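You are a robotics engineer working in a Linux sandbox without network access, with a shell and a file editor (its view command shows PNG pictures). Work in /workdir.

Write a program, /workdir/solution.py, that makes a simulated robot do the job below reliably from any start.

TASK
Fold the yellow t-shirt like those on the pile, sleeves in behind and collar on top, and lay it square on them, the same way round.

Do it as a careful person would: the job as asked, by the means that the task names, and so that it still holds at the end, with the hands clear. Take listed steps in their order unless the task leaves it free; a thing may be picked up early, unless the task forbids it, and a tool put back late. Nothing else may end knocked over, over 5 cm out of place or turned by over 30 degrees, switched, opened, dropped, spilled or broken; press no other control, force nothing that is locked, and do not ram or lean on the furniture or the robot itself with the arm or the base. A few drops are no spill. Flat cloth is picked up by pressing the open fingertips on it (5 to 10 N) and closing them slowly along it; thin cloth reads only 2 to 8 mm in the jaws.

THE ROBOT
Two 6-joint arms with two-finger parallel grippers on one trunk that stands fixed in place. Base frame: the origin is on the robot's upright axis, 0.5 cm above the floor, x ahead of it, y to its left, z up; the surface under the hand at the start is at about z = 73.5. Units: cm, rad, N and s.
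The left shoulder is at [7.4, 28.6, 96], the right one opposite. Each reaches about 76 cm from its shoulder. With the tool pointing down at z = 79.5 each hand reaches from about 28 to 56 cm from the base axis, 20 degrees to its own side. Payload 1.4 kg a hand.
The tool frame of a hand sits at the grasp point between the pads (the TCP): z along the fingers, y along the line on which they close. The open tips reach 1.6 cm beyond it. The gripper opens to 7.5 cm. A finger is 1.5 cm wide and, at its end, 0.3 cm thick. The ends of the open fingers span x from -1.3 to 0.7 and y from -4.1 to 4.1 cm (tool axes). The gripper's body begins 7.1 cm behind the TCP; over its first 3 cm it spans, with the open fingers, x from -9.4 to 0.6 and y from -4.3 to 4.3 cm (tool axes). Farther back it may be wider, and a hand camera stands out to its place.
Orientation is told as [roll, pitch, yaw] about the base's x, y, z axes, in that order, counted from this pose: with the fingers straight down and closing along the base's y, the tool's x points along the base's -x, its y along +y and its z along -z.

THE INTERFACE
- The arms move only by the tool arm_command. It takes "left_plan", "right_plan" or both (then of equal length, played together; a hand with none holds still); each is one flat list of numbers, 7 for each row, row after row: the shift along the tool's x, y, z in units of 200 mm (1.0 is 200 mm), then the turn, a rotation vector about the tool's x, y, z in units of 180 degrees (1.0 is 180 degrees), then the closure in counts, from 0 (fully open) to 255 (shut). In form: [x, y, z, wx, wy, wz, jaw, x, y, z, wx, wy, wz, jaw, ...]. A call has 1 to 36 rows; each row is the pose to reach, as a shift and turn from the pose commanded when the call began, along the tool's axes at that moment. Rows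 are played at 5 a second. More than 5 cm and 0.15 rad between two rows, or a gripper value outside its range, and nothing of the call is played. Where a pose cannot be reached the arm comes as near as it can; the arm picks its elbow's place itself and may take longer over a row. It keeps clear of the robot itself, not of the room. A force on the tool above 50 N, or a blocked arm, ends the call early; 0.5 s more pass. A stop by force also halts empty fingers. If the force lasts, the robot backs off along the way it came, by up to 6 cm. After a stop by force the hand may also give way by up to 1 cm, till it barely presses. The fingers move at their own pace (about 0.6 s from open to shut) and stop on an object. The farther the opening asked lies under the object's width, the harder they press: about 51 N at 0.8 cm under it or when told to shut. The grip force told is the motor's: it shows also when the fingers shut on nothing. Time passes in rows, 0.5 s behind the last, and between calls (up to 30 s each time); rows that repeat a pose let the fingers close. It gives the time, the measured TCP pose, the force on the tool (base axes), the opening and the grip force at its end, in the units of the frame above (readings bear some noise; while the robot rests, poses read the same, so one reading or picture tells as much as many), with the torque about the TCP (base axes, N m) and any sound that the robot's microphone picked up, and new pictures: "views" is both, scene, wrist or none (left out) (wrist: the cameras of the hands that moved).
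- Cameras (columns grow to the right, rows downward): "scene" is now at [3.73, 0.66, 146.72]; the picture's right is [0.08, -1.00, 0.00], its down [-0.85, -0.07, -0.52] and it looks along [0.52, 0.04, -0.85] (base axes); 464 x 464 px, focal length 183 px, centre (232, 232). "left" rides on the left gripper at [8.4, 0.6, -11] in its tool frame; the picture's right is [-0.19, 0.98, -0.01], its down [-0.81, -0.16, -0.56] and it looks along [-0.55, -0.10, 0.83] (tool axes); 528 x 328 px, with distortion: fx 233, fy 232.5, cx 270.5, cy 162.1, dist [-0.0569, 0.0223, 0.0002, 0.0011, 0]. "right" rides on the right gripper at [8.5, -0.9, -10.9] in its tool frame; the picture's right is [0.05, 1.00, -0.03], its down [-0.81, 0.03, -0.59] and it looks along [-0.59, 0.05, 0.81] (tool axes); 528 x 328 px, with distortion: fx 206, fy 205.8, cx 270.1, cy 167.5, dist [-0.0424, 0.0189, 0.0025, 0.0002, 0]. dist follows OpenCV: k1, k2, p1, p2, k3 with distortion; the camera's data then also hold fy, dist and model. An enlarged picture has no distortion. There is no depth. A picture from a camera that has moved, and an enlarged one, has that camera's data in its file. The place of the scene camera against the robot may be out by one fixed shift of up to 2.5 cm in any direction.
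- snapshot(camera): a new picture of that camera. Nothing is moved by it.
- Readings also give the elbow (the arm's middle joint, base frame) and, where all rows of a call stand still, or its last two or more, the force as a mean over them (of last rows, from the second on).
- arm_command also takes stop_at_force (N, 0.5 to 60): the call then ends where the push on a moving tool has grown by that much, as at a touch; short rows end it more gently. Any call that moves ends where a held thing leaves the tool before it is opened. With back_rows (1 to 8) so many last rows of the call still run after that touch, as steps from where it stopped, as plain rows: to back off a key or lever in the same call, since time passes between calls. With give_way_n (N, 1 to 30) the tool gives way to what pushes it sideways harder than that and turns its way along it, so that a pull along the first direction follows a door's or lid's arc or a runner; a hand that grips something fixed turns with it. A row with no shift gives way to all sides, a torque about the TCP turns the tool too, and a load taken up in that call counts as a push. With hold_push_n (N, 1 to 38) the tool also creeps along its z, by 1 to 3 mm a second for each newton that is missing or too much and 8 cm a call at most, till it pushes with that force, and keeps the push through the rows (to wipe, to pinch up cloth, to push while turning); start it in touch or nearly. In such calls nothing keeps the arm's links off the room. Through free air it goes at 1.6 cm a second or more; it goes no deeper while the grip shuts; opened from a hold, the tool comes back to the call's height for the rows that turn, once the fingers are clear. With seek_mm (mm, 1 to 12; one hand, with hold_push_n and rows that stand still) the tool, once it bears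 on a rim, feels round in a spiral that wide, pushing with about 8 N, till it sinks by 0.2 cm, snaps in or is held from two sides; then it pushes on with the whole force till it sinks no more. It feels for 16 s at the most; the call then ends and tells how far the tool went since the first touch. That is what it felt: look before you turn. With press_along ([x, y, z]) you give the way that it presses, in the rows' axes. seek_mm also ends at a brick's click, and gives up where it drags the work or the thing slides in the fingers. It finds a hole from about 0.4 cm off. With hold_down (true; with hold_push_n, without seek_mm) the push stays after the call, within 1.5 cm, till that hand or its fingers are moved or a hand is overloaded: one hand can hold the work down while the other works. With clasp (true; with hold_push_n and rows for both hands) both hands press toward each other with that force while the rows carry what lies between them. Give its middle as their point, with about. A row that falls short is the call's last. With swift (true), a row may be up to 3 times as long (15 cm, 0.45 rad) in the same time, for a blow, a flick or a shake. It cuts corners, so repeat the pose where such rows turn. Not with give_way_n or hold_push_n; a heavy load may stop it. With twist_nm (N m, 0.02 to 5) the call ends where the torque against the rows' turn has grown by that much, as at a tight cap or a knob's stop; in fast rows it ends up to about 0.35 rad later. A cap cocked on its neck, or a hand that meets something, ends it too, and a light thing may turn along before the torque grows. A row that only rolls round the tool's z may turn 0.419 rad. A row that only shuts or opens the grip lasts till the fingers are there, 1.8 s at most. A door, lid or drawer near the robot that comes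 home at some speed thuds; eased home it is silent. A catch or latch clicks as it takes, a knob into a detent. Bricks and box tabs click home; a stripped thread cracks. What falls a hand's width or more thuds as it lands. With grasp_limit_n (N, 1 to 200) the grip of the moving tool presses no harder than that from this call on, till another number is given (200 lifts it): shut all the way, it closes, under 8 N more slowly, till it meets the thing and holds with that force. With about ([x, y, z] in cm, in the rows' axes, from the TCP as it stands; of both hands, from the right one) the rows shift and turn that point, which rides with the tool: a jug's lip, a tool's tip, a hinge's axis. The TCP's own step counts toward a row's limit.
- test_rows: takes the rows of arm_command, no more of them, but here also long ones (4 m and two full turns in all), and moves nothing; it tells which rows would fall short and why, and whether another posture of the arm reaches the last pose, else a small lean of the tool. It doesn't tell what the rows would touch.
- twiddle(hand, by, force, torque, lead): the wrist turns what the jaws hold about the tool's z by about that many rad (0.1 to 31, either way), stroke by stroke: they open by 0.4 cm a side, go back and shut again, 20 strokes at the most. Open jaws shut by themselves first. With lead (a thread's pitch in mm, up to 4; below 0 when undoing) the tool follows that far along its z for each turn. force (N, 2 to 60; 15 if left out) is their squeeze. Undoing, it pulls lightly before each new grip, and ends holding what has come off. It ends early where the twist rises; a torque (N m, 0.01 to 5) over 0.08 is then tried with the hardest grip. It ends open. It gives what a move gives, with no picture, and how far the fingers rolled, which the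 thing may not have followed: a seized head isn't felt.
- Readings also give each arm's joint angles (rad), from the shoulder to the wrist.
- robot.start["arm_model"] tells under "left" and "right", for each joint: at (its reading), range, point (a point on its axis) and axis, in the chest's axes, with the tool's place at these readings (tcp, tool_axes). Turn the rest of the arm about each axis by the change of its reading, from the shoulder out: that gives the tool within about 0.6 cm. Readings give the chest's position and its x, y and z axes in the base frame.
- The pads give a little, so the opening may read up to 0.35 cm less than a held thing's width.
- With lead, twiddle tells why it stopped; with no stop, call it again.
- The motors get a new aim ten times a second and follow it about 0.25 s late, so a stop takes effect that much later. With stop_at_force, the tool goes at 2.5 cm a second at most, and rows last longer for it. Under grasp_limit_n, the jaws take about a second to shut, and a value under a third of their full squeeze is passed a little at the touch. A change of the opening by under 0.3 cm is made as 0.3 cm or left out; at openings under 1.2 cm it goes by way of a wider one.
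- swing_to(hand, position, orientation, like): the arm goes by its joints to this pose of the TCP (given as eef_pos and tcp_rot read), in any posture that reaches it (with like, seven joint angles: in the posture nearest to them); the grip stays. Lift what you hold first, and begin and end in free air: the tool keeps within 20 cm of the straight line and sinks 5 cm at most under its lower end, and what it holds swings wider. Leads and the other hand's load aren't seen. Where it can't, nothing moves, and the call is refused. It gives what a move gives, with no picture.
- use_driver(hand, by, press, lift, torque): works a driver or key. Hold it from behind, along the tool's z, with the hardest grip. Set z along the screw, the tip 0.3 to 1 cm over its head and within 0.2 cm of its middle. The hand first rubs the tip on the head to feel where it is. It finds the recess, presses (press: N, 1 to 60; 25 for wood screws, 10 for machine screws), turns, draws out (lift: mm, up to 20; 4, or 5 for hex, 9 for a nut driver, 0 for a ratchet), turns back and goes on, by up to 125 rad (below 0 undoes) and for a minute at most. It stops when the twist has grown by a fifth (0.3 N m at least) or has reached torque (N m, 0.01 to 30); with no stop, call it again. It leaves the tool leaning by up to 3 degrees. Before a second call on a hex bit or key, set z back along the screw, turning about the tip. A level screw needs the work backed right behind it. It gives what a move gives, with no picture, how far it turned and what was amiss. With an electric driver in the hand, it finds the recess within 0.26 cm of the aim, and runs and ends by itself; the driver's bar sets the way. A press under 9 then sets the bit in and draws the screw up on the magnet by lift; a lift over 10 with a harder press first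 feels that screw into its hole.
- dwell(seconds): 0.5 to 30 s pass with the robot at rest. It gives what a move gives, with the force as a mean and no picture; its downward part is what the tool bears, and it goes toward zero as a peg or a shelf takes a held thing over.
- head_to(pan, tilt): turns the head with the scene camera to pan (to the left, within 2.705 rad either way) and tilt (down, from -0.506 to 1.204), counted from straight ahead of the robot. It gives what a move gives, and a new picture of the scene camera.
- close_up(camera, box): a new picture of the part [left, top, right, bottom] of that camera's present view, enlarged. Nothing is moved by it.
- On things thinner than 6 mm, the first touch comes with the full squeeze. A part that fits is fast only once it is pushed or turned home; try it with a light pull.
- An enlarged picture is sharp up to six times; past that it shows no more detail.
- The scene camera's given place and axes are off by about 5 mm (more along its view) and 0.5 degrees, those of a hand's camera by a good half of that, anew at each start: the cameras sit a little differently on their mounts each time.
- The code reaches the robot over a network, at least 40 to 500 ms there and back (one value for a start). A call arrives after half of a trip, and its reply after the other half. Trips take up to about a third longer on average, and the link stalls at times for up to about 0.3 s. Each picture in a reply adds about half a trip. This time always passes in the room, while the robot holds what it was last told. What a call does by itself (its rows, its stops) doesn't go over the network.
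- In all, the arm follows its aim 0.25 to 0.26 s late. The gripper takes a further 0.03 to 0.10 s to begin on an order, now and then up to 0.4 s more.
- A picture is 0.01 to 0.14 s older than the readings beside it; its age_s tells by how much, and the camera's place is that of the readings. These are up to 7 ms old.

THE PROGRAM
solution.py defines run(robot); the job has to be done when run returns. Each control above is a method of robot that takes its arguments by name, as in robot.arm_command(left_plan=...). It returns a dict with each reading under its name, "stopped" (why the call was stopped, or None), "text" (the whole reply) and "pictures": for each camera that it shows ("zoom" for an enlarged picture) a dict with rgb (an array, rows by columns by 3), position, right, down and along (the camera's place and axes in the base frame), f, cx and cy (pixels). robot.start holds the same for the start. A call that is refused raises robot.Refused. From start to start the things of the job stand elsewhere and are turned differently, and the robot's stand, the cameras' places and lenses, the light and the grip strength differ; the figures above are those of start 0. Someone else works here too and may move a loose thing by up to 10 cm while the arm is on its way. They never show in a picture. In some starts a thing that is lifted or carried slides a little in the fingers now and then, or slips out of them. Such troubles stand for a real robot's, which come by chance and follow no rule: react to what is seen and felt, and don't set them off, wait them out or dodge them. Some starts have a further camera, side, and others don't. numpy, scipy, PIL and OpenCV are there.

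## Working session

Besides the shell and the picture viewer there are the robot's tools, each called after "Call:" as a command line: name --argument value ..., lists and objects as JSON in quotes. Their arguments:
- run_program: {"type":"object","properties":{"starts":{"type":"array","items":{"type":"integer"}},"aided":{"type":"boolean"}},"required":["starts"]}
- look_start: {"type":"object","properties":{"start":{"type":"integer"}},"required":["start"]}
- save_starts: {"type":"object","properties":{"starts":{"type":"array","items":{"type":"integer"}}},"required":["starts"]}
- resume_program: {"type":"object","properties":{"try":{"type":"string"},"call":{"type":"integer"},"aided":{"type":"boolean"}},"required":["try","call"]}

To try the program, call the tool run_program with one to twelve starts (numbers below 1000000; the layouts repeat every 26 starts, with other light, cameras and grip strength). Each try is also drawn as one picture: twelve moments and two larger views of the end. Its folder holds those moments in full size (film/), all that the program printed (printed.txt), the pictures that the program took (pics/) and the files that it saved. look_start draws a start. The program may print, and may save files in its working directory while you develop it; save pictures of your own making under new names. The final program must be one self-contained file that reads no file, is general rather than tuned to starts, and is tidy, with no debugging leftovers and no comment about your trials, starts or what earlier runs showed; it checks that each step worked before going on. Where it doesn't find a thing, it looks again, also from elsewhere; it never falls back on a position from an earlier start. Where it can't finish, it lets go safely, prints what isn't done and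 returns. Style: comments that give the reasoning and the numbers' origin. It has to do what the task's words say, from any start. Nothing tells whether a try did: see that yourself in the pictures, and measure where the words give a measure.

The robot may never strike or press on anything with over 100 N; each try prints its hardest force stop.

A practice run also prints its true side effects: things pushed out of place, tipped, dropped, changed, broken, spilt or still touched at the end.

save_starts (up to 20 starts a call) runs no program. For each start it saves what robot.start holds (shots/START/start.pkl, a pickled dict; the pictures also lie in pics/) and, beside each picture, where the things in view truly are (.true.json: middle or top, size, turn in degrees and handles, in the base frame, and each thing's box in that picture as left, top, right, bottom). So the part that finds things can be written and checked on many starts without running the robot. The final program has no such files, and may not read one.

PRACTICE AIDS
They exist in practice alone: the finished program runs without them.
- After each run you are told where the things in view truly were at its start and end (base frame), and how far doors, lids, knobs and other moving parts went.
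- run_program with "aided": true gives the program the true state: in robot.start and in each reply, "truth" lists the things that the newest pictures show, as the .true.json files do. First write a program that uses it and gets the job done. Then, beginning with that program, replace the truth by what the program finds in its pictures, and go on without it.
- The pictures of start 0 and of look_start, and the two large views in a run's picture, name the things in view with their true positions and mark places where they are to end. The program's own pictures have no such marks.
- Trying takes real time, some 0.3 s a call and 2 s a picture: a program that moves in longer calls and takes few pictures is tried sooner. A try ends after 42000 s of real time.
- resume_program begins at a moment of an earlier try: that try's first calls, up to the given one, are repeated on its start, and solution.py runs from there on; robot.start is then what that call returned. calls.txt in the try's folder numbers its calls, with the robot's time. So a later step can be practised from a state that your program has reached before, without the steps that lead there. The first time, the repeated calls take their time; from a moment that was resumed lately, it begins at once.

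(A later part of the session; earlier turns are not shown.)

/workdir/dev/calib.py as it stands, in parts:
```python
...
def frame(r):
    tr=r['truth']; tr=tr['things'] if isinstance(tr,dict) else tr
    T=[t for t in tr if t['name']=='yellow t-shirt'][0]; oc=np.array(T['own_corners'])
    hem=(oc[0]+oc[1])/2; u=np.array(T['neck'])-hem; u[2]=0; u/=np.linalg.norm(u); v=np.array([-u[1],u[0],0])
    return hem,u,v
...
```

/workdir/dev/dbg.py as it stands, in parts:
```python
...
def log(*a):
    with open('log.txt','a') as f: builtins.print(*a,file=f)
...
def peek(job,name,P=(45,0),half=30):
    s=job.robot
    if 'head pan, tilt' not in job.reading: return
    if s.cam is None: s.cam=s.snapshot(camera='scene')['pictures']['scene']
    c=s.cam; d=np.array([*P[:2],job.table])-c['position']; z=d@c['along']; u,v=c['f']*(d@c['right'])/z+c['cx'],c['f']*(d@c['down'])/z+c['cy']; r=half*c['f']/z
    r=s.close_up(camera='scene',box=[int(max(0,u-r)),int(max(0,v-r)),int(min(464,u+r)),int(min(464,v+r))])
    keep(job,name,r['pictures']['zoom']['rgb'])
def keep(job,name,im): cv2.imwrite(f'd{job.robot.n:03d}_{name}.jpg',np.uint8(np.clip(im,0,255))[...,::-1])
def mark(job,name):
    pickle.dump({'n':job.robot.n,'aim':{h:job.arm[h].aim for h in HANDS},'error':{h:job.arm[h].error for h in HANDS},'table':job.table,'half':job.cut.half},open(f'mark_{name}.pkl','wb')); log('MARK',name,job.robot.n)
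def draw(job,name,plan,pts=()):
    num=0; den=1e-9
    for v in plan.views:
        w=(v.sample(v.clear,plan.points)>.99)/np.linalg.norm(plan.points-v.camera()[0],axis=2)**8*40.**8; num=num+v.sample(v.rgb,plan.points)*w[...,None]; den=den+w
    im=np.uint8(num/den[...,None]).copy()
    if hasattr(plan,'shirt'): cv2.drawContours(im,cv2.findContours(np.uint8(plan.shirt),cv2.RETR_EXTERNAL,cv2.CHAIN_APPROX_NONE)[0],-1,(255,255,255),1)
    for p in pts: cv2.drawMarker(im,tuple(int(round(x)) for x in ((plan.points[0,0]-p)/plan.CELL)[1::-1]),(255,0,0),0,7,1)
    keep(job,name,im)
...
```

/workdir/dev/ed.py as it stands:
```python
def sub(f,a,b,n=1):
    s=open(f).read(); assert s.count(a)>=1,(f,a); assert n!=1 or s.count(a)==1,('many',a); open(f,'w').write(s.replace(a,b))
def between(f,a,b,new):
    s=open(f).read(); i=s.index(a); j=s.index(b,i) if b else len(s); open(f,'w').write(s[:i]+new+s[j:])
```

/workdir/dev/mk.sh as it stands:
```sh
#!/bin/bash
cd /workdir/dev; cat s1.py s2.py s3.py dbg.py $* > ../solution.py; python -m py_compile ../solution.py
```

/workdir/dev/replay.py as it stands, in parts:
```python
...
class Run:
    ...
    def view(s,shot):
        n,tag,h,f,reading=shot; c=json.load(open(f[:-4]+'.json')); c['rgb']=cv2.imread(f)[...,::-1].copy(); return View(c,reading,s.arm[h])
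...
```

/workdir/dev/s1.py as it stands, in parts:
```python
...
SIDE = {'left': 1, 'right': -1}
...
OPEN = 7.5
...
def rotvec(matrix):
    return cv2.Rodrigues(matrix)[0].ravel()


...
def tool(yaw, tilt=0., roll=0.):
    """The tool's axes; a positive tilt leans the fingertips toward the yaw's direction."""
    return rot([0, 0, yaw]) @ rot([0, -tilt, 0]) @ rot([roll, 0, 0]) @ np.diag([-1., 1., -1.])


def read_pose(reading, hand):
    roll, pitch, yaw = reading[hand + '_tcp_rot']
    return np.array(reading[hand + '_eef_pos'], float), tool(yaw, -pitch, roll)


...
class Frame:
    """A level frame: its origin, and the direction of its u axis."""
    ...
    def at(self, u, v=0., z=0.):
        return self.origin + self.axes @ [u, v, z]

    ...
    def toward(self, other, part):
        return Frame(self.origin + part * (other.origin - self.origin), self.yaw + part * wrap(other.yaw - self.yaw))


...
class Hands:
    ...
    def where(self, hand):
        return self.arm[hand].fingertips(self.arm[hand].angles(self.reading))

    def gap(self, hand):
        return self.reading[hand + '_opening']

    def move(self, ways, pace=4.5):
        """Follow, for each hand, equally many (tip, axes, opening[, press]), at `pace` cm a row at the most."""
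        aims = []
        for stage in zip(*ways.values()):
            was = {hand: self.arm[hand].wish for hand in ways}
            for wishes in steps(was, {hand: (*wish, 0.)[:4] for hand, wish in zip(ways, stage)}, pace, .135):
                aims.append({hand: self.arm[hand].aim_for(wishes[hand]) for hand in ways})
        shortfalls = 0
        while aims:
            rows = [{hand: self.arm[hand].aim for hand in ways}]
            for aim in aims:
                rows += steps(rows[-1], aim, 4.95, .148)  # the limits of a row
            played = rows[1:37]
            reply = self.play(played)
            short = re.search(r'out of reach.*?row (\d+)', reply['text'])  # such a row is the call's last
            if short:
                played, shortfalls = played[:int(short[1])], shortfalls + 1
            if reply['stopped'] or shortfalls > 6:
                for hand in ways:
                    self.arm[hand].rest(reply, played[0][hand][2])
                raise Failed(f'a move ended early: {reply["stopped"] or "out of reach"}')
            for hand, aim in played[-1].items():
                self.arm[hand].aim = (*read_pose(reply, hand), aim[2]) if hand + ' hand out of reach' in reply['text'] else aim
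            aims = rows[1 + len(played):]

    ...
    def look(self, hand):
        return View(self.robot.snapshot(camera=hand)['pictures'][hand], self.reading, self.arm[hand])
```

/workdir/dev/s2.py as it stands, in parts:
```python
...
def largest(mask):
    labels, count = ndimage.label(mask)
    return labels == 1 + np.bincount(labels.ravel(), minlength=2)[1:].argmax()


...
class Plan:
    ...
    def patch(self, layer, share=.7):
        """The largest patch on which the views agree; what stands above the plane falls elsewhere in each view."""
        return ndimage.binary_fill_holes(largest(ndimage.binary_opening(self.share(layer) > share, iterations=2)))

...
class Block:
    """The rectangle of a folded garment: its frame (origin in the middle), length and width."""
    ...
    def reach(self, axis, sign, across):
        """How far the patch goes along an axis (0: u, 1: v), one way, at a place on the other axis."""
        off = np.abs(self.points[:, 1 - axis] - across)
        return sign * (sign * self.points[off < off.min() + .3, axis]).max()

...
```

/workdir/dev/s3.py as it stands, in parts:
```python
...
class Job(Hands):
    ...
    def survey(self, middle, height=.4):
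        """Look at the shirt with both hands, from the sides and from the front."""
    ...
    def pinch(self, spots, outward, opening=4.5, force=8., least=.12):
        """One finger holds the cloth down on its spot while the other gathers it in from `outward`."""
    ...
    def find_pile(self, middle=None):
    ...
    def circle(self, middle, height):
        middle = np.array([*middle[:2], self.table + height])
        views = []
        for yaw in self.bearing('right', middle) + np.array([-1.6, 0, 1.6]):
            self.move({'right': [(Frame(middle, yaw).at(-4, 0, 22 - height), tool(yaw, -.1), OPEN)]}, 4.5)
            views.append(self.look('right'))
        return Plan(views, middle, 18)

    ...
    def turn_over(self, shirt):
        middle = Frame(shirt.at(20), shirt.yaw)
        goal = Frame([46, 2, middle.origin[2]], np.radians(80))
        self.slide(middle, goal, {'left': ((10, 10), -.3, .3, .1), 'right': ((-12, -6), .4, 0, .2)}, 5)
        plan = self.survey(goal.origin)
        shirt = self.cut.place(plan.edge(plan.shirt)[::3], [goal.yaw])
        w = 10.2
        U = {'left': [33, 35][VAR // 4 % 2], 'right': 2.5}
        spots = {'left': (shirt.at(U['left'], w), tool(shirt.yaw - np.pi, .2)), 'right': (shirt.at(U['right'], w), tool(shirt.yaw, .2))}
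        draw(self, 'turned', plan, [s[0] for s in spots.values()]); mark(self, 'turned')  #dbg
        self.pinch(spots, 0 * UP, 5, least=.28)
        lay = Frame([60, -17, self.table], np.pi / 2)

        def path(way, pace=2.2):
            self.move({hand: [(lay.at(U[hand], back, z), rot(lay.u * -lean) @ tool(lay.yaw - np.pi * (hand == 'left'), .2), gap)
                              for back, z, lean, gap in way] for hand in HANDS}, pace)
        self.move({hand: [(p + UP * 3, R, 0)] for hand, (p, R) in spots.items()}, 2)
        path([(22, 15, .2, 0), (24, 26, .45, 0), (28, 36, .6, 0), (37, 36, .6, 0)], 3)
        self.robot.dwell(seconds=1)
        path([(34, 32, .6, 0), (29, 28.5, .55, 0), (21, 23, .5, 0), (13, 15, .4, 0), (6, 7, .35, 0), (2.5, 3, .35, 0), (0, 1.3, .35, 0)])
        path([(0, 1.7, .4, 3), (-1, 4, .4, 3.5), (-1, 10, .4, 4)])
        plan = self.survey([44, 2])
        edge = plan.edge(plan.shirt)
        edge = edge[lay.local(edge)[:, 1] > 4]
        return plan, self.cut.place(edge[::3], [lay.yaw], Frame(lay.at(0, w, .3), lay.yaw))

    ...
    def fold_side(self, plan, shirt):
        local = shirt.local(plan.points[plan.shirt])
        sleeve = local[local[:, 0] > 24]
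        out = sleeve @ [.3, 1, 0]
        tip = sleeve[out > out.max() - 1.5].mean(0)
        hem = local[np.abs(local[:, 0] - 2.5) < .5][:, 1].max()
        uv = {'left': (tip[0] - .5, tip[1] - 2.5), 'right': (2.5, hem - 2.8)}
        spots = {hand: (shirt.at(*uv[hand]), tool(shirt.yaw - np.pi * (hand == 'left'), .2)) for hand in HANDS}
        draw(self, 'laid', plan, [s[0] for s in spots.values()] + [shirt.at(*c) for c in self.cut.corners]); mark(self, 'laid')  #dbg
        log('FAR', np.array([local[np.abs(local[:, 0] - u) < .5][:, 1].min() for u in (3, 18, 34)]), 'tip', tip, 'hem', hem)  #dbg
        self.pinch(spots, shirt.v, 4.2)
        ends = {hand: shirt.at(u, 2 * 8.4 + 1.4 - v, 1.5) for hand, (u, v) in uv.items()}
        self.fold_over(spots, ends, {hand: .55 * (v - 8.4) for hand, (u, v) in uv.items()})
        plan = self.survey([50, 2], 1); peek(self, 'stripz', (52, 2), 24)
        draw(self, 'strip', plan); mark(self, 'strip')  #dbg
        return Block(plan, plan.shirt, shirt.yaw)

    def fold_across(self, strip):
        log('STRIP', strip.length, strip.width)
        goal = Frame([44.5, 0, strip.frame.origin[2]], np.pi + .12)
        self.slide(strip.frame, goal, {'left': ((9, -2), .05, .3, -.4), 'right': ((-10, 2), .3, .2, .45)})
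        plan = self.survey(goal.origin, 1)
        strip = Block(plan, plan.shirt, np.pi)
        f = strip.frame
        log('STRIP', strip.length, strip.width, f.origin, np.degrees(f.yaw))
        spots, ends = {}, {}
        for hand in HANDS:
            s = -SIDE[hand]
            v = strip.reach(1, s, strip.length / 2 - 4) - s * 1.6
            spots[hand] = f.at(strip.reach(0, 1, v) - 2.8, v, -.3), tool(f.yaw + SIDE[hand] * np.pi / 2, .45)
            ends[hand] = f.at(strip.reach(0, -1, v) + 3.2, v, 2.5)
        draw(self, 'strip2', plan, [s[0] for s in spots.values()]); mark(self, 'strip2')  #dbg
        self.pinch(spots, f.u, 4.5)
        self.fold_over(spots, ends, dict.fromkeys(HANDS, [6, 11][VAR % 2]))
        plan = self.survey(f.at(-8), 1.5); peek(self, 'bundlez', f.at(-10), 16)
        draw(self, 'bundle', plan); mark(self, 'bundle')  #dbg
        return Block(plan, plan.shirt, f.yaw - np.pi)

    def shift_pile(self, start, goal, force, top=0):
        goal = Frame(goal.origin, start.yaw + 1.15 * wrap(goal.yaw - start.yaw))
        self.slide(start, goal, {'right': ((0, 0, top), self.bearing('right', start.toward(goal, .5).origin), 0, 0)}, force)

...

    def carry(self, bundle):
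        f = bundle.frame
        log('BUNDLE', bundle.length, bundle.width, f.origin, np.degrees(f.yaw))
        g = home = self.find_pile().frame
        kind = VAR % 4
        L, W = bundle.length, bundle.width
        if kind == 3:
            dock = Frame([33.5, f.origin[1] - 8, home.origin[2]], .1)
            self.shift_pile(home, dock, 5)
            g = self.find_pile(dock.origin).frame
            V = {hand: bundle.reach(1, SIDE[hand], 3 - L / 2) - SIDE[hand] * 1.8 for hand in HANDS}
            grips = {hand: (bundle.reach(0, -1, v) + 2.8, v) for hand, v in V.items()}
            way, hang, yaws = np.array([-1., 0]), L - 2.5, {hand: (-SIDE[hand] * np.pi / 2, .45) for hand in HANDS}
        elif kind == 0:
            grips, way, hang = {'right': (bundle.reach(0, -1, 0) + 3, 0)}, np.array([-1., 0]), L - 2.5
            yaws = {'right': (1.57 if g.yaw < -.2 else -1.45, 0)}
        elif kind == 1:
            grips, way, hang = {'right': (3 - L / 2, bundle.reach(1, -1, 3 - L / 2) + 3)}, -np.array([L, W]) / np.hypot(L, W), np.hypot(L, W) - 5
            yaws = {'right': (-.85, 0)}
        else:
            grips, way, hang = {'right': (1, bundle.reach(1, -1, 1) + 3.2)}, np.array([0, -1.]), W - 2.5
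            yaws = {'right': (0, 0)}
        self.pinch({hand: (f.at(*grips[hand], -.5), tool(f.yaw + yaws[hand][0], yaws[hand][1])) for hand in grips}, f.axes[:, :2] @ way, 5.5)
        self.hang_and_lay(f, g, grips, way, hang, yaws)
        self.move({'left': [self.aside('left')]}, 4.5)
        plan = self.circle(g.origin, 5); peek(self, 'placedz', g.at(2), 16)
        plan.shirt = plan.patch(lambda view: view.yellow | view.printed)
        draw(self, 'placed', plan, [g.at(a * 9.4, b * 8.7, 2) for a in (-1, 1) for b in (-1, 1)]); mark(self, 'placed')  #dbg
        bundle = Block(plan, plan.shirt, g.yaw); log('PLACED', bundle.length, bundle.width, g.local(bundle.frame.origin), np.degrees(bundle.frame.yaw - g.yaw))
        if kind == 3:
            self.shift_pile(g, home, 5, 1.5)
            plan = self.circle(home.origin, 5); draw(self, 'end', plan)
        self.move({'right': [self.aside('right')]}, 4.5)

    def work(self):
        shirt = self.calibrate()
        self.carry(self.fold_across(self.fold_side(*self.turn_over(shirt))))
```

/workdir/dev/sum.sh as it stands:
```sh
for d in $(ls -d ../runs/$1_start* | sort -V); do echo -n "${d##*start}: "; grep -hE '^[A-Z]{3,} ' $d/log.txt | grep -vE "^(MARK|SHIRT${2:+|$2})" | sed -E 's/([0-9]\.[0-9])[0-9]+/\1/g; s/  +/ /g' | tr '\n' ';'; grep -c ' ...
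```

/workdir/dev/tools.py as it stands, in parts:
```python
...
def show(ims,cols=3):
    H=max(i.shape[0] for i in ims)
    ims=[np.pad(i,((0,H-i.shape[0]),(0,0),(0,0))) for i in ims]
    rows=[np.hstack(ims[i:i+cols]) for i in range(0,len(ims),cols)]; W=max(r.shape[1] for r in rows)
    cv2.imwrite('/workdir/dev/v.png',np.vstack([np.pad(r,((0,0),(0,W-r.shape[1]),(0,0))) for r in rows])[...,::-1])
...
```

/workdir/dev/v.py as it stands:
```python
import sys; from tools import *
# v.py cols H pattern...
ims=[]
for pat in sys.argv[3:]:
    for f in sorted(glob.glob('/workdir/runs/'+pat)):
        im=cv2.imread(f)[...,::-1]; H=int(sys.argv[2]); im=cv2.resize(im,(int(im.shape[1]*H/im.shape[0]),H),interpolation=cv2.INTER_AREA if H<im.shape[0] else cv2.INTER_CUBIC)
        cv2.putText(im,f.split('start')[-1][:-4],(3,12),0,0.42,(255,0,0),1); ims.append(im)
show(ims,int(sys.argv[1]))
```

View /workdir/dev/v.png

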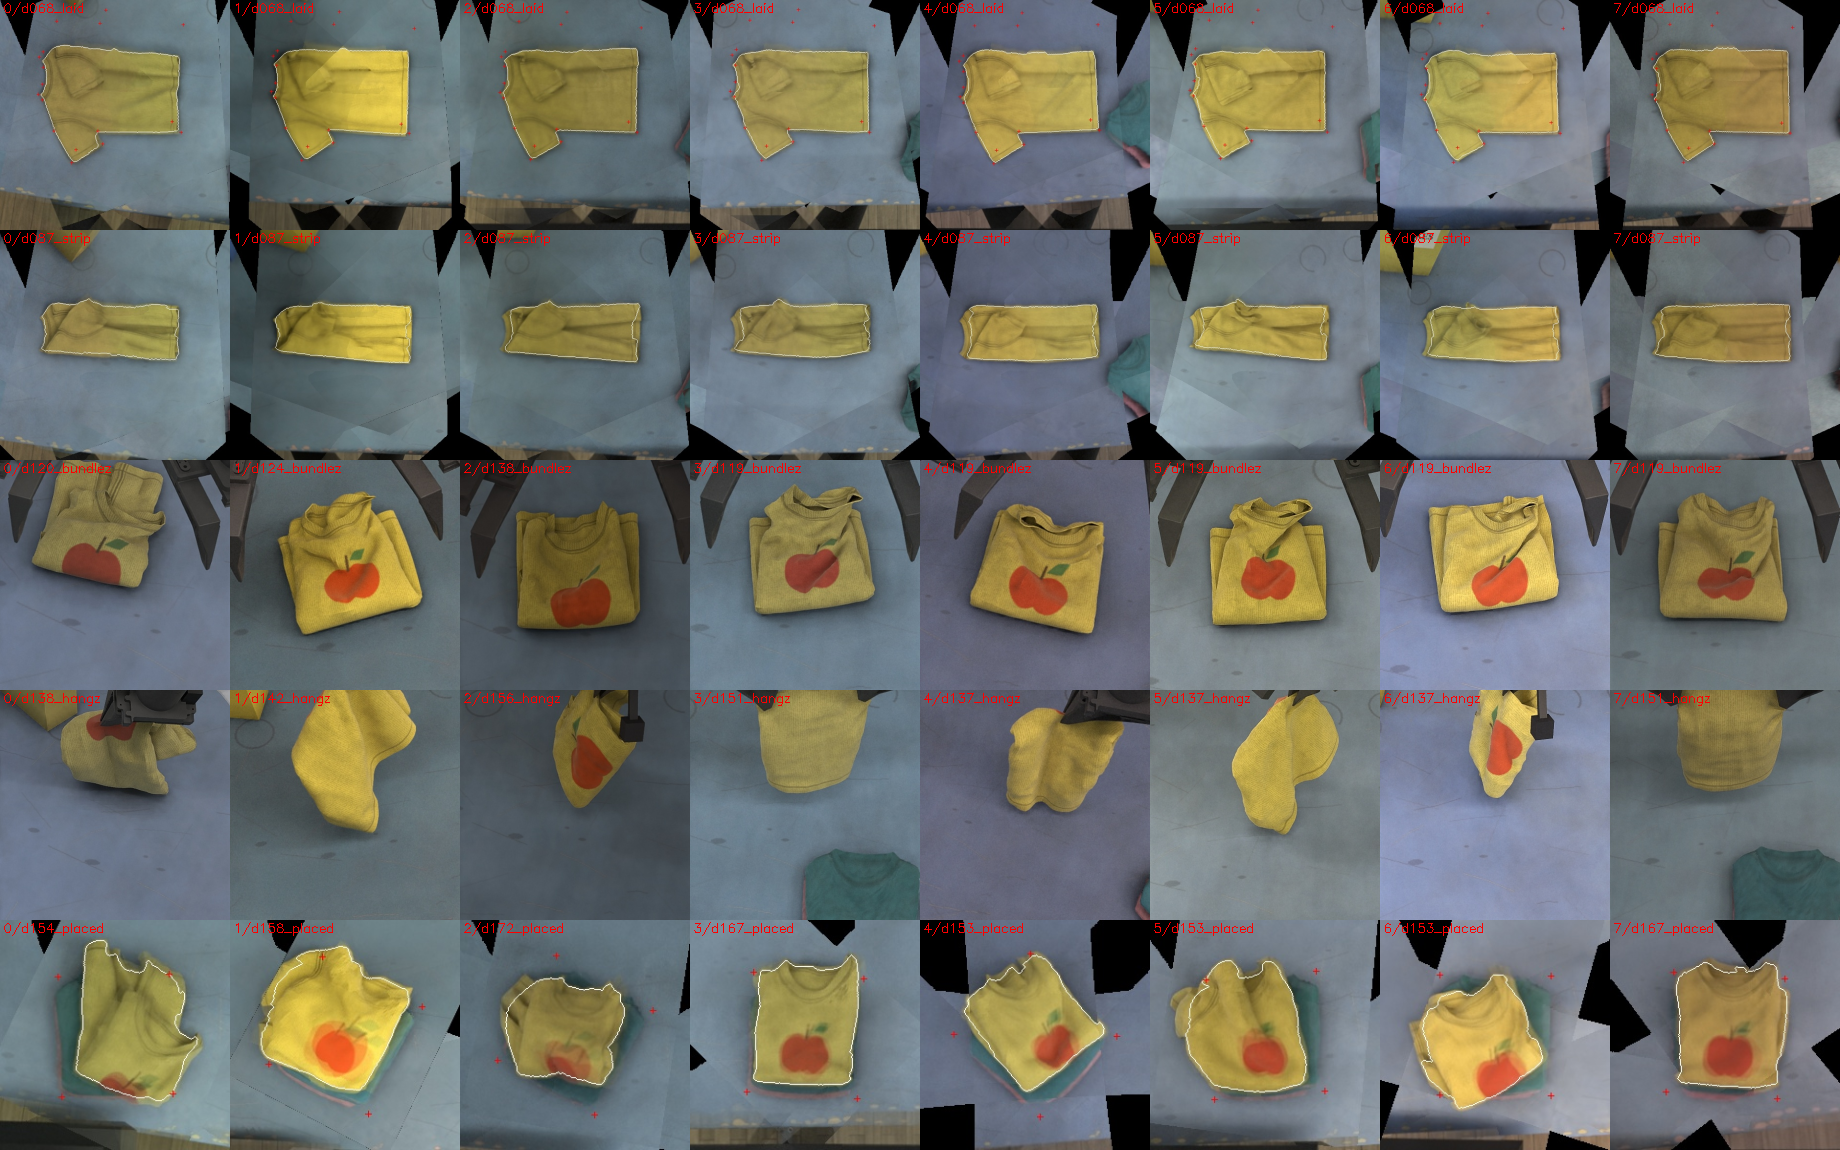

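```bash
cd /workdir/dev; python v.py 4 290 '017_start4/d*_hang.jpg' '017_start4/d*_placedz.jpg' '017_start7/d*_hang.jpg' '017_start7/d*_placedz.jpg'  '017_start3/d*_placedz.jpg' '017_start[37]/d*_end.jpg' '017_start7/d17*_slid_right.jpg'; for k in 0 1 2; do grep -h 'out of reach,' ../runs/017_start$k/log.txt | sed -E 's/ F\[[^]]*\]//g; s/approached as far as the arm can//' | cut -c1-250 | sed -n '1p;$p' | uniq; done; grep -E '^(10[4-9]|11[0-2]) ' ../runs/017_start0/log.txt | cut -c1-170
```

```text
91 fold_across/slide [510s t=146.2]  |l [37.2  2.6  0.7] lean19 lev-0 o7.45 |r [55.9 -3.3  1.9] lean24 lev-1 o7.49 ['right hand out of reach, : row 16 (row 16: the arm would meet the other arm; short by 0.6 cm and 0.07 rad)']
94 fold_across/slide [541s t=161.2]  |l [35.3  1.2  2.3] lean23 lev1 o7.5 |r [55.2 -1.7  0.7] lean25 lev-1 o7.46 ['right hand out of reach, : row 1 (row 1: the arm would meet the other arm; short by 1.5 cm and 0.017 rad)']
99 fold_across/survey [552s t=167.2]  |l [36.2  2.7 11.6] lean22 lev-3 o7.5 |r [54.3 -1.1  9.1] lean26 lev-0 o7.46 ['right hand out of reach, : row 1 (row 1: the arm would meet the other arm; short by 2.6 cm and 0.035 rad)']
91 fold_across/slide [429s t=128.0]  |l [36.2  1.9  1. ] lean21 lev0 o7.49 |r [55.2 -1.9  0.2] lean25 lev-1 o7.49 ['left hand out of reach, : row 17 (row 17: the arm would meet the other arm; short by 0.4 cm and 0.035 rad)']
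101 fold_across/survey [456s t=136.4]  |l [36.1  4.  11.3] lean20 lev-4 o7.49 |r [52.9 -1.9  8.4] lean23 lev2 o7.49 ['right hand out of reach, : row 1 (row 1: the arm would meet the other arm; short by 1.9 cm and 0.035 rad)']
104 pinch/set_down [568s t=165.3]  |l [27.9  3.9  1. ] lean25 lev1 F[-0.5  1.1  9. ] o4.45 |r [27.3 -7.6  0.7] lean26 lev2 F[-4.6 -2.4 19.4] o4.41 
105 fold_across/pinch [592s t=168.0]  |l [29.4  3.8  1. ] lean26 lev-0 F[-3.3  1.6 10.3] o0.28 |r [29.3 -7.   0.8] lean26 lev3 F[-3.  -2.  18.1] o0.25 
108 fold_across/fold_over [636s t=172.5]  |l [50.8  4.3  8.3] lean28 lev11 F[-3.8  2.2 -0.2] o0.28 |r [49.2 -6.2  6.4] lean27 lev-8 F[-2.6 -0.8  0.2] o0.24 
110 fold_across/fold_over [666s t=175.6]  |l [61.7  4.3  4. ] lean31 lev17 F[-5.3  0.6  0.9] o0.28 |r [60.  -4.9  2.4] lean31 lev-16 F[1.2 0.  2.5] o0.22 
```

View /workdir/dev/v.png

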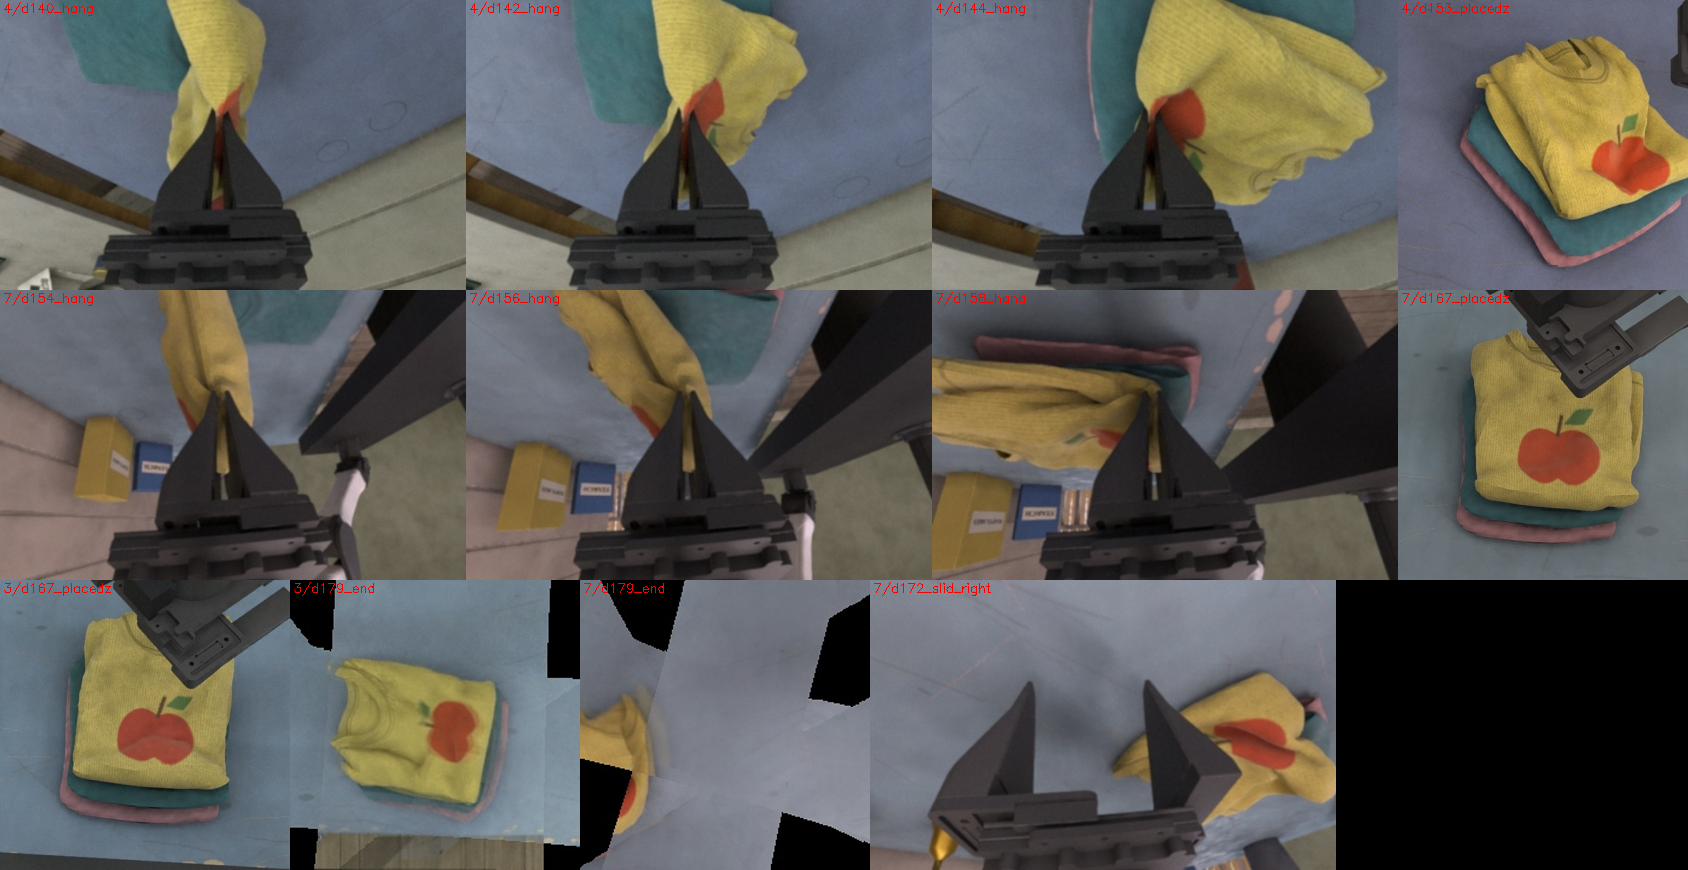

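```bash
cd /workdir/dev; cp s3.py old/s3_017.py; python - <<'EOF'
from ed import *
sub('s1.py',"""                self.arm[hand].aim = (*read_pose(reply, hand), aim[2]) if hand + ' hand out of reach' in reply['text'] else aim
""","""                self.arm[hand].aim = aim
""")
f='s3.py'
sub(f,"w = 10.2\n        U = {'left': [33, 35][VAR // 4 % 2], 'right': 2.5}","w = 11\n        U = {'left': 34.5, 'right': 2.5}")
sub(f,"ends = {hand: shirt.at(u, 2 * 8.4 + 1.4 - v, 1.5) for hand, (u, v) in uv.items()}",
      "ends = {hand: shirt.at(u, {'left': 21.2, 'right': 19.7}[hand] - v, 1.5) for hand, (u, v) in uv.items()}")
sub(f,"plan = self.survey([50, 2], 1); peek(self, 'stripz', (52, 2), 24)","""plan = self.survey([50, 2], .5)
        local = shirt.local(plan.points[plan.shirt]); log('EDGES', np.array([fn(local[np.abs(local[:, 0] - u) < .5][:, 1]) for fn in (np.min, np.max) for u in (3, 18, 34)]))  #dbg""")
sub(f,"Frame([44.5, 0, strip.frame.origin[2]], np.pi + .12)","Frame([44.5, 0, strip.frame.origin[2]], np.pi + .08)")
sub(f,"{'left': ((9, -2), .05, .3, -.4), 'right': ((-10, 2), .3, .2, .45)}","{'left': ((9, -4.5, .5), .05, .3, -.4), 'right': ((-10, 4.5, .3), .3, .2, .45)}")
sub(f,"plan = self.survey(goal.origin, 1)","plan = self.survey(goal.origin, .5)")
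sub(f,"- 2.8, v, -.3), tool(f.yaw + SIDE","- 2.8, v, .2), tool(f.yaw + SIDE")
sub(f,"ends[hand] = f.at(strip.reach(0, -1, v) + 3.2, v, 2.5)","ends[hand] = f.at(strip.reach(0, -1, v) + 4, v + s * [.6, 1.4][VAR // 2 % 2], 3)")
sub(f,"[6, 11][VAR % 2]","[8, 12][VAR % 2]")
sub(f,"plan = self.survey(f.at(-8), 1.5);","plan = self.survey(f.at(-8), 1);")
sub(f,"        return Block(plan, plan.shirt, f.yaw - np.pi)","        log('OVER', -f.local(plan.points[plan.shirt])[:, 0].min() - strip.length / 2)  #dbg\n        return Block(plan, plan.shirt, f.yaw - np.pi)")
between(f,"    def shift_pile(self","    def work","""    def carry(self, bundle):
        f = bundle.frame
        log('BUNDLE', bundle.length, bundle.width, np.degrees(f.yaw))
        g = self.find_pile().frame
        grip, hang = bundle.reach(0, -1, 0) + 3, bundle.length - 2.5
        across = np.pi / 2 if g.yaw < -.2 else -np.pi / 2
        self.pinch({'right': (f.at(grip, 0, 0), tool(f.yaw + across))}, -f.u, 5.5)
        log('SKEW', np.degrees(rotvec(self.where('right')[1] @ tool(f.yaw + across).T)), self.gap('right'))  #dbg

        def pose(frame, back, z, gap=0):
            return frame.at(grip + back, 0, z), tool(frame.yaw + across), gap
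        self.move({'right': [pose(f, *x) for x in [(0, 3), (3, .6 * hang), (3, hang + 6)]]}, 2)
        peek(self, 'hangz', f.at(-3), 20)
        to = Frame(g.at(-1.3), g.yaw)
        self.move({'right': [pose(f.toward(to, t), 3 + (hang - 3) * t, hang + 6 - 2 * t) for t in np.linspace(0, 1, 6)[1:]]}, 2.5)
        self.robot.dwell(seconds=1)
        keep(self, 'hang', self.look('right').rgb)  #dbg
        self.move({'right': [pose(to, *x) for x in [(hang, hang + 1), (.8 * hang, .93 * hang), (.45 * hang, .7 * hang), (.15 * hang, .35 * hang), (0, 2)]]}, 1.5)
        keep(self, 'down', self.look('right').rgb)  #dbg
        self.move({'right': [pose(to, *x) for x in [(-1, 2, 2.5), (-2, 3, 4.5), (-2, 10, 4.5)]]}, 2)
        plan = self.circle(g.origin, 4.5)
        plan.shirt = plan.patch(lambda view: view.yellow | view.printed)
        draw(self, 'placed', plan, [g.at(a * 9.4, b * 8.7, 2) for a in (-1, 1) for b in (-1, 1)]); mark(self, 'placed')  #dbg
        bundle = Block(plan, plan.shirt, g.yaw); log('PLACED', bundle.length, bundle.width, g.local(bundle.frame.origin)[:2], np.degrees(bundle.frame.yaw - g.yaw))
        self.move({'right': [(np.array([45, -5, self.table + 25]), tool(.6), OPEN)]}); peek(self, 'placedz', g.at(2), 16)

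""")
EOF
./mk.sh
```

```text
(no output)
```

Call:
run_program --starts '[8,9,10,11,12,14,15,17,18,21]'

```text
start 8: the program ran to its end; ended at 259 s after 144 calls; force stops 0; side effects: none; picture: runs/018_start8/film.png
truly, at the start (base frame, cm): yellow t-shirt middle [42.4, -10.3, 73.5], its own corners (two of the hem, then the upper outer ends) [[21.3, 3.9, 73.5], [22.7, -26.2, 73.5], [53.6, -32.8, 73.6], [51.5, 13.2, 73.6]], the middle of its top edge [60.4, -9.5, 73.5], 100% lying open; folded teal t-shirt middle [24.2, -54.4, 76.2]; folded pink t-shirt middle [24.1, -53.6, 74.3]
truly, at the end (base frame, cm): yellow t-shirt middle [23.9, -54.4, 78.8], its own corners (two of the hem, then the upper outer ends) [[32.1, -54.6, 77.4], [28.1, -61.1, 78.3], [28.7, -52.7, 79.4], [23.2, -61.1, 79.1]], the middle of its top edge [28.2, -62.6, 77.6], 25% lying open; folded teal t-shirt middle [24.2, -54.4, 76.1]; folded pink t-shirt middle [24.1, -53.6, 74.2]
EXC Failed('the right hand cannot reach [ 22. -52.  95.]')

start 9: the program ran to its end; ended at 266 s after 150 calls; force stops 0; side effects: none; picture: runs/018_start9/film.png
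truly, at the start (base frame, cm): yellow t-shirt middle [45.2, 1.1, 73.8], its own corners (two of the hem, then the upper outer ends) [[31.0, 22.2, 73.8], [20.8, -6.1, 73.8], [46.9, -24.0, 73.9], [62.5, 19.3, 73.9]], the middle of its top edge [62.2, -5.0, 73.8], 100% lying open; folded teal t-shirt middle [27.6, -31.0, 76.5]; folded pink t-shirt middle [26.9, -30.6, 74.6]
truly, at the end (base frame, cm): yellow t-shirt middle [28.3, -31.6, 78.9], its own corners (two of the hem, then the upper outer ends) [[30.9, -27.4, 77.7], [33.8, -34.7, 78.8], [33.3, -32.0, 79.7], [35.8, -21.7, 74.2]], the middle of its top edge [37.0, -33.0, 78.2], 30% lying open; folded teal t-shirt middle [27.6, -31.0, 76.4]; folded pink t-shirt middle [26.8, -30.6, 74.5]

start 10: the program ran to its end; ended at 276 s after 147 calls; force stops 0; side effects: none; picture: runs/018_start10/film.png
truly, at the start (base frame, cm): yellow t-shirt middle [49.2, 3.4, 74.9], its own corners (two of the hem, then the upper outer ends) [[31.0, 21.2, 74.9], [26.7, -8.6, 75.0], [55.9, -20.8, 75.0], [62.4, 24.7, 75.0]], the middle of its top edge [67.0, 0.8, 74.9], 100% lying open; folded teal t-shirt middle [38.3, -39.3, 77.6]; folded pink t-shirt middle [37.7, -38.7, 75.7]; tin pail middle [45.6, 50.3, 82.2], turned 139.0 degrees
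truly, at the end (base frame, cm): yellow t-shirt middle [36.6, -40.7, 80.2], its own corners (two of the hem, then the upper outer ends) [[46.6, -40.0, 80.0], [44.8, -44.0, 80.5], [37.5, -37.1, 79.5], [40.2, -46.4, 81.0]], the middle of its top edge [44.8, -45.7, 80.5], 25% lying open; tin pail middle [45.6, 50.3, 82.2], turned 139.0 degrees; folded teal t-shirt middle [38.3, -39.3, 77.6]; folded pink t-shirt middle [37.7, -38.7, 75.6]

start 11: the program ran to its end; ended at 232 s after 144 calls; force stops 0; side effects: none; picture: runs/018_start11/film.png
truly, at the start (base frame, cm): yellow t-shirt middle [44.3, 5.1, 74.2], its own corners (two of the hem, then the upper outer ends) [[21.2, 15.7, 74.2], [27.3, -13.8, 74.3], [58.9, -15.4, 74.3], [49.6, 29.7, 74.3]], the middle of its top edge [62.0, 8.7, 74.2], 100% lying open; folded teal t-shirt middle [34.4, -43.3, 76.9]; folded pink t-shirt middle [34.0, -42.5, 75.0]; detergent jug middle [50.8, 54.3, 86.0], turned -97.0 degrees
truly, at the end (base frame, cm): yellow t-shirt middle [33.7, -43.9, 79.5], its own corners (two of the hem, then the upper outer ends) [[39.7, -43.0, 78.0], [39.7, -49.0, 79.3], [34.9, -43.7, 78.5], [39.1, -49.4, 79.8]], the middle of its top edge [41.1, -50.3, 78.9], 25% lying open; folded teal t-shirt middle [34.3, -43.3, 76.9]; folded pink t-shirt middle [34.0, -42.5, 74.9]; detergent jug middle [50.8, 54.3, 86.0], turned -97.0 degrees; round canister middle [70.9, -56.6, 79.0], turned -97.0 degrees
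EXC Failed('the right hand cannot reach [ 30. -42.  95.]')

start 12: the program ran to its end; ended at 218 s after 150 calls; force stops 0; side effects: none; picture: runs/018_start12/film.png
truly, at the start (base frame, cm): yellow t-shirt middle [44.1, -6.3, 74.3], its own corners (two of the hem, then the upper outer ends) [[26.1, 11.7, 74.2], [21.6, -18.1, 74.3], [50.6, -30.6, 74.3], [57.6, 15.0, 74.3]], the middle of its top edge [61.9, -9.0, 74.2], 100% lying open; folded teal t-shirt middle [33.4, -44.9, 76.9]; folded pink t-shirt middle [32.7, -45.3, 75.0]; descaler canister middle [47.1, 37.6, 80.0], turned 19.0 degrees
truly, at the end (base frame, cm): yellow t-shirt middle [33.5, -47.4, 79.3], its own corners (two of the hem, then the upper outer ends) [[34.5, -38.1, 78.4], [38.2, -43.3, 78.5], [32.2, -41.8, 79.8], [39.3, -43.3, 79.3]], the middle of its top edge [39.5, -39.8, 78.1], 27% lying open; descaler canister middle [47.1, 37.6, 80.0], turned 19.0 degrees; soap flakes packet middle [80.7, 11.3, 85.0], turned -83.0 degrees

start 14: the program ran to its end; ended at 236 s after 150 calls; force stops 0; side effects: none; picture: runs/018_start14/film.png
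truly, at the start (base frame, cm): yellow t-shirt middle [43.0, -7.6, 74.1], its own corners (two of the hem, then the upper outer ends) [[23.9, 9.1, 74.0], [21.4, -20.9, 74.1], [51.2, -31.3, 74.1], [55.0, 14.5, 74.1]], the middle of its top edge [61.0, -9.1, 74.0], 100% lying open; folded teal t-shirt middle [31.4, -48.7, 76.7]; folded pink t-shirt middle [30.6, -48.5, 74.8]; detergent jug middle [43.7, 39.9, 85.8], turned 159.0 degrees
truly, at the end (base frame, cm): yellow t-shirt middle [32.2, -50.4, 79.3], its own corners (two of the hem, then the upper outer ends) [[35.4, -38.8, 78.7], [38.0, -50.7, 78.0], [33.9, -47.3, 79.0], [38.1, -53.0, 79.0]], the middle of its top edge [41.3, -50.4, 78.2], 26% lying open; detergent jug middle [43.7, 39.9, 85.8], turned 159.0 degrees; soap flakes packet middle [80.1, 13.9, 84.8], turned -58.0 degrees

start 15: the program ran to its end; ended at 263 s after 150 calls; force stops 0; side effects: none; picture: runs/018_start15/film.png
truly, at the start (base frame, cm): yellow t-shirt middle [48.7, -4.6, 74.1], its own corners (two of the hem, then the upper outer ends) [[25.8, 6.3, 74.1], [31.5, -23.3, 74.1], [63.1, -25.2, 74.2], [54.2, 20.0, 74.2]], the middle of its top edge [66.4, -1.1, 74.0], 100% lying open; folded teal t-shirt middle [37.0, -36.8, 76.8]; folded pink t-shirt middle [36.4, -36.2, 74.8]
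truly, at the end (base frame, cm): yellow t-shirt middle [36.9, -38.4, 79.2], its own corners (two of the hem, then the upper outer ends) [[42.4, -33.1, 78.0], [43.4, -43.8, 79.2], [40.5, -40.0, 79.6], [44.6, -27.9, 75.0]], the middle of its top edge [44.1, -45.0, 78.9], 32% lying open; folded teal t-shirt middle [37.0, -36.9, 76.7]; folded pink t-shirt middle [36.4, -36.2, 74.8]

start 17: the program ran to its end; ended at 210 s after 150 calls; force stops 0; side effects: none; picture: runs/018_start17/film.png
truly, at the start (base frame, cm): yellow t-shirt middle [45.7, -3.7, 74.6], its own corners (two of the hem, then the upper outer ends) [[23.0, 7.7, 74.5], [28.1, -22.0, 74.6], [59.5, -24.6, 74.6], [51.8, 20.7, 74.6]], the middle of its top edge [63.5, -0.6, 74.5], 100% lying open; table bell middle [36.2, 42.1, 79.2], turned 90.0 degrees; canning jar middle [54.7, 41.6, 80.6], turned -132.0 degrees; folded teal t-shirt middle [43.3, -49.8, 77.3]; folded pink t-shirt middle [43.4, -49.0, 75.3]
truly, at the end (base frame, cm): yellow t-shirt middle [41.9, -49.8, 80.1], its own corners (two of the hem, then the upper outer ends) [[48.1, -52.8, 78.7], [42.8, -58.1, 78.8], [45.4, -50.4, 81.0], [41.0, -55.9, 81.0]], the middle of its top edge [46.2, -58.4, 78.4], 26% lying open; table bell middle [36.2, 42.1, 79.2], turned 90.0 degrees; canning jar middle [54.7, 41.6, 80.6], turned -132.0 degrees; descaler canister middle [72.0, 40.0, 80.3], turned 119.0 degrees

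start 18: the program ran to its end; ended at 223 s after 150 calls; force stops 0; side effects: none; picture: runs/018_start18/film.png
truly, at the start (base frame, cm): yellow t-shirt middle [38.3, -1.4, 75.1], its own corners (two of the hem, then the upper outer ends) [[17.1, 12.5, 75.1], [18.7, -17.6, 75.2], [49.7, -23.8, 75.2], [47.1, 22.1, 75.2]], the middle of its top edge [56.3, -0.4, 75.1], 100% lying open; folded teal t-shirt middle [29.7, -44.9, 77.8]; folded pink t-shirt middle [29.1, -45.5, 75.9]; fabric dye box middle [65.0, 41.7, 79.9], turned 21.0 degrees
truly, at the end (base frame, cm): yellow t-shirt middle [31.3, -47.2, 80.1], its own corners (two of the hem, then the upper outer ends) [[25.5, -40.0, 80.9], [37.2, -40.3, 79.6], [28.8, -43.1, 79.8], [36.4, -42.3, 80.9]], the middle of its top edge [35.0, -37.6, 79.0], 29% lying open; fabric dye box middle [65.0, 41.7, 79.9], turned 21.0 degrees; table bell middle [79.3, 6.9, 79.8], turned -77.0 degrees

start 21: the program ran to its end; ended at 217 s after 153 calls; force stops 0; side effects: none; picture: runs/018_start21/film.png
truly, at the start (base frame, cm): yellow t-shirt middle [43.2, 0.5, 74.1], its own corners (two of the hem, then the upper outer ends) [[21.5, 13.8, 74.0], [24.1, -16.2, 74.1], [55.3, -21.5, 74.2], [51.3, 24.3, 74.2]], the middle of its top edge [61.2, 2.1, 74.0], 100% lying open; folded teal t-shirt middle [38.0, -41.9, 76.8]; folded pink t-shirt middle [37.6, -41.2, 74.8]
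truly, at the end (base frame, cm): yellow t-shirt middle [36.2, -42.8, 79.3], its own corners (two of the hem, then the upper outer ends) [[45.6, -43.7, 79.1], [41.7, -44.8, 80.2], [34.6, -45.3, 79.1], [37.8, -48.8, 80.0]], the middle of its top edge [42.9, -49.0, 78.5], 24% lying open; folded teal t-shirt middle [38.0, -41.9, 76.7]; folded pink t-shirt middle [37.6, -41.2, 74.8]; fabric dye box middle [70.5, -42.7, 78.9], turned -136.0 degrees
EXC Failed('a move ended early: out of reach')
```

```bash
cd /workdir/dev; ./sum.sh 018 'PILE|FAR|STRIP'; python v.py 10 190 '018_start??/d*_strip.jpg' '018_start?/d*_strip.jpg' '018_start??/d*_strip2.jpg' '018_start?/d*_strip2.jpg' ; cp v.png v2.png; cat > t.py <<'EOF'
from replay import *
import sys
ims=[]
for name,half in (('bundle',15),('placed',15)):
  for d in sorted(glob.glob(f'/workdir/runs/{sys.argv[1]}_start*')):
    f=glob.glob(d+f'/d*_{name}.jpg'); im=np.zeros((240,240,3),np.uint8)
    if f:
        im=cv2.imread(f[-1])[...,::-1]; m=largest(im[...,1].astype(int)-im[...,2]>35); r,c=np.int32(ndimage.center_of_mass(m)); h=int(half/.15); im=np.pad(im,((h,h),(h,h),(0,0)))[r:r+2*h,c:c+2*h]; im=cv2.resize(im,(240,240),interpolation=cv2.INTER_CUBIC)
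    cv2.putText(im,d.split('start')[-1],(3,14),0,.5,(255,0,0),1); ims.append(im)
show(ims,5)
EOF
python t.py 018
```

```text
8: EDGES [-8.1 -8. -7. 9.7 9.7 9.3];OVER 1.3;BUNDLE 18.0 17.8 0.7;SKEW [ 0.9 -1. 0.4] 0.4;0
9: EDGES [-8. -7.8 -7.2 10.1 9.6 9.5];OVER 2.6;BUNDLE 17.5 18.3 2.1;SKEW [-0.8 2.3 3.1] 0.4;PLACED 18.1 20.4 [1.6 0. ] 1.2;0
10: EDGES [-7.2 -7.2 -6. 9.8 9.6 8.4];OVER 0.9;BUNDLE 17.7 18.0 -1.1;SKEW [0.3 2.3 5.6] 0.7;PLACED 18.0 16.4 [-0.3 -1.5] -14.1;0
11: EDGES [-7.7 -7.3 -6.7 9.1 10. 8.9];OVER 2.7;BUNDLE 19.6 17.3 0.2;SKEW [-0.2 0.7 0.2] 0.3;0
12: EDGES [-7.5 -7.8 -7.5 8.6 9.6 9.7];OVER 3.4;BUNDLE 19.5 17.3 2.7;SKEW [-0.7 1.6 2.3] 0.4;PLACED 18.5 16.9 [-1.2 -1.3] -7.8;0
14: EDGES [-7.7 -7.9 -6.4 9.9 9.8 9.4];OVER 2.5;BUNDLE 17.2 17.6 1.5;SKEW [-0.7 2.6 3.5] 0.4;PLACED 17.9 16.4 [ 0.6 -1.8] -8.4;0
15: EDGES [-7.5 -7.1 -7.1 6.8 9.2 9.4];OVER 2.7;BUNDLE 19.4 16.5 6.7;SKEW [-1.8 2.1 0.8] 0.4;PLACED 19.1 21.4 [ 0.3 -0.9] -7.8;0
17: EDGES [-8. -8.1 -7.3 9.3 9.7 9.2];OVER 3.6;BUNDLE 20.0 17.8 0.6;SKEW [ 1.3 -1.4 0.6] 0.4;PLACED 18.7 16.3 [ 0.3 -0.9] -3.1;0
18: EDGES [-8.8 -8.4 -7. 8.6 9.2 9.7];OVER 4.7;BUNDLE 19.9 18.6 -1.4;SKEW [0.1 2.1 5. ] 0.6;PLACED 19.1 18.2 [-0.8 -2.1] -12.8;0
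21: EDGES [-6.6 -7.1 -6.3 7.8 9. 8.4];OVER 3.8;BUNDLE 18.5 16.4 0.9;SKEW [ 2.2 -4.3 0.8] 0.8;7
```

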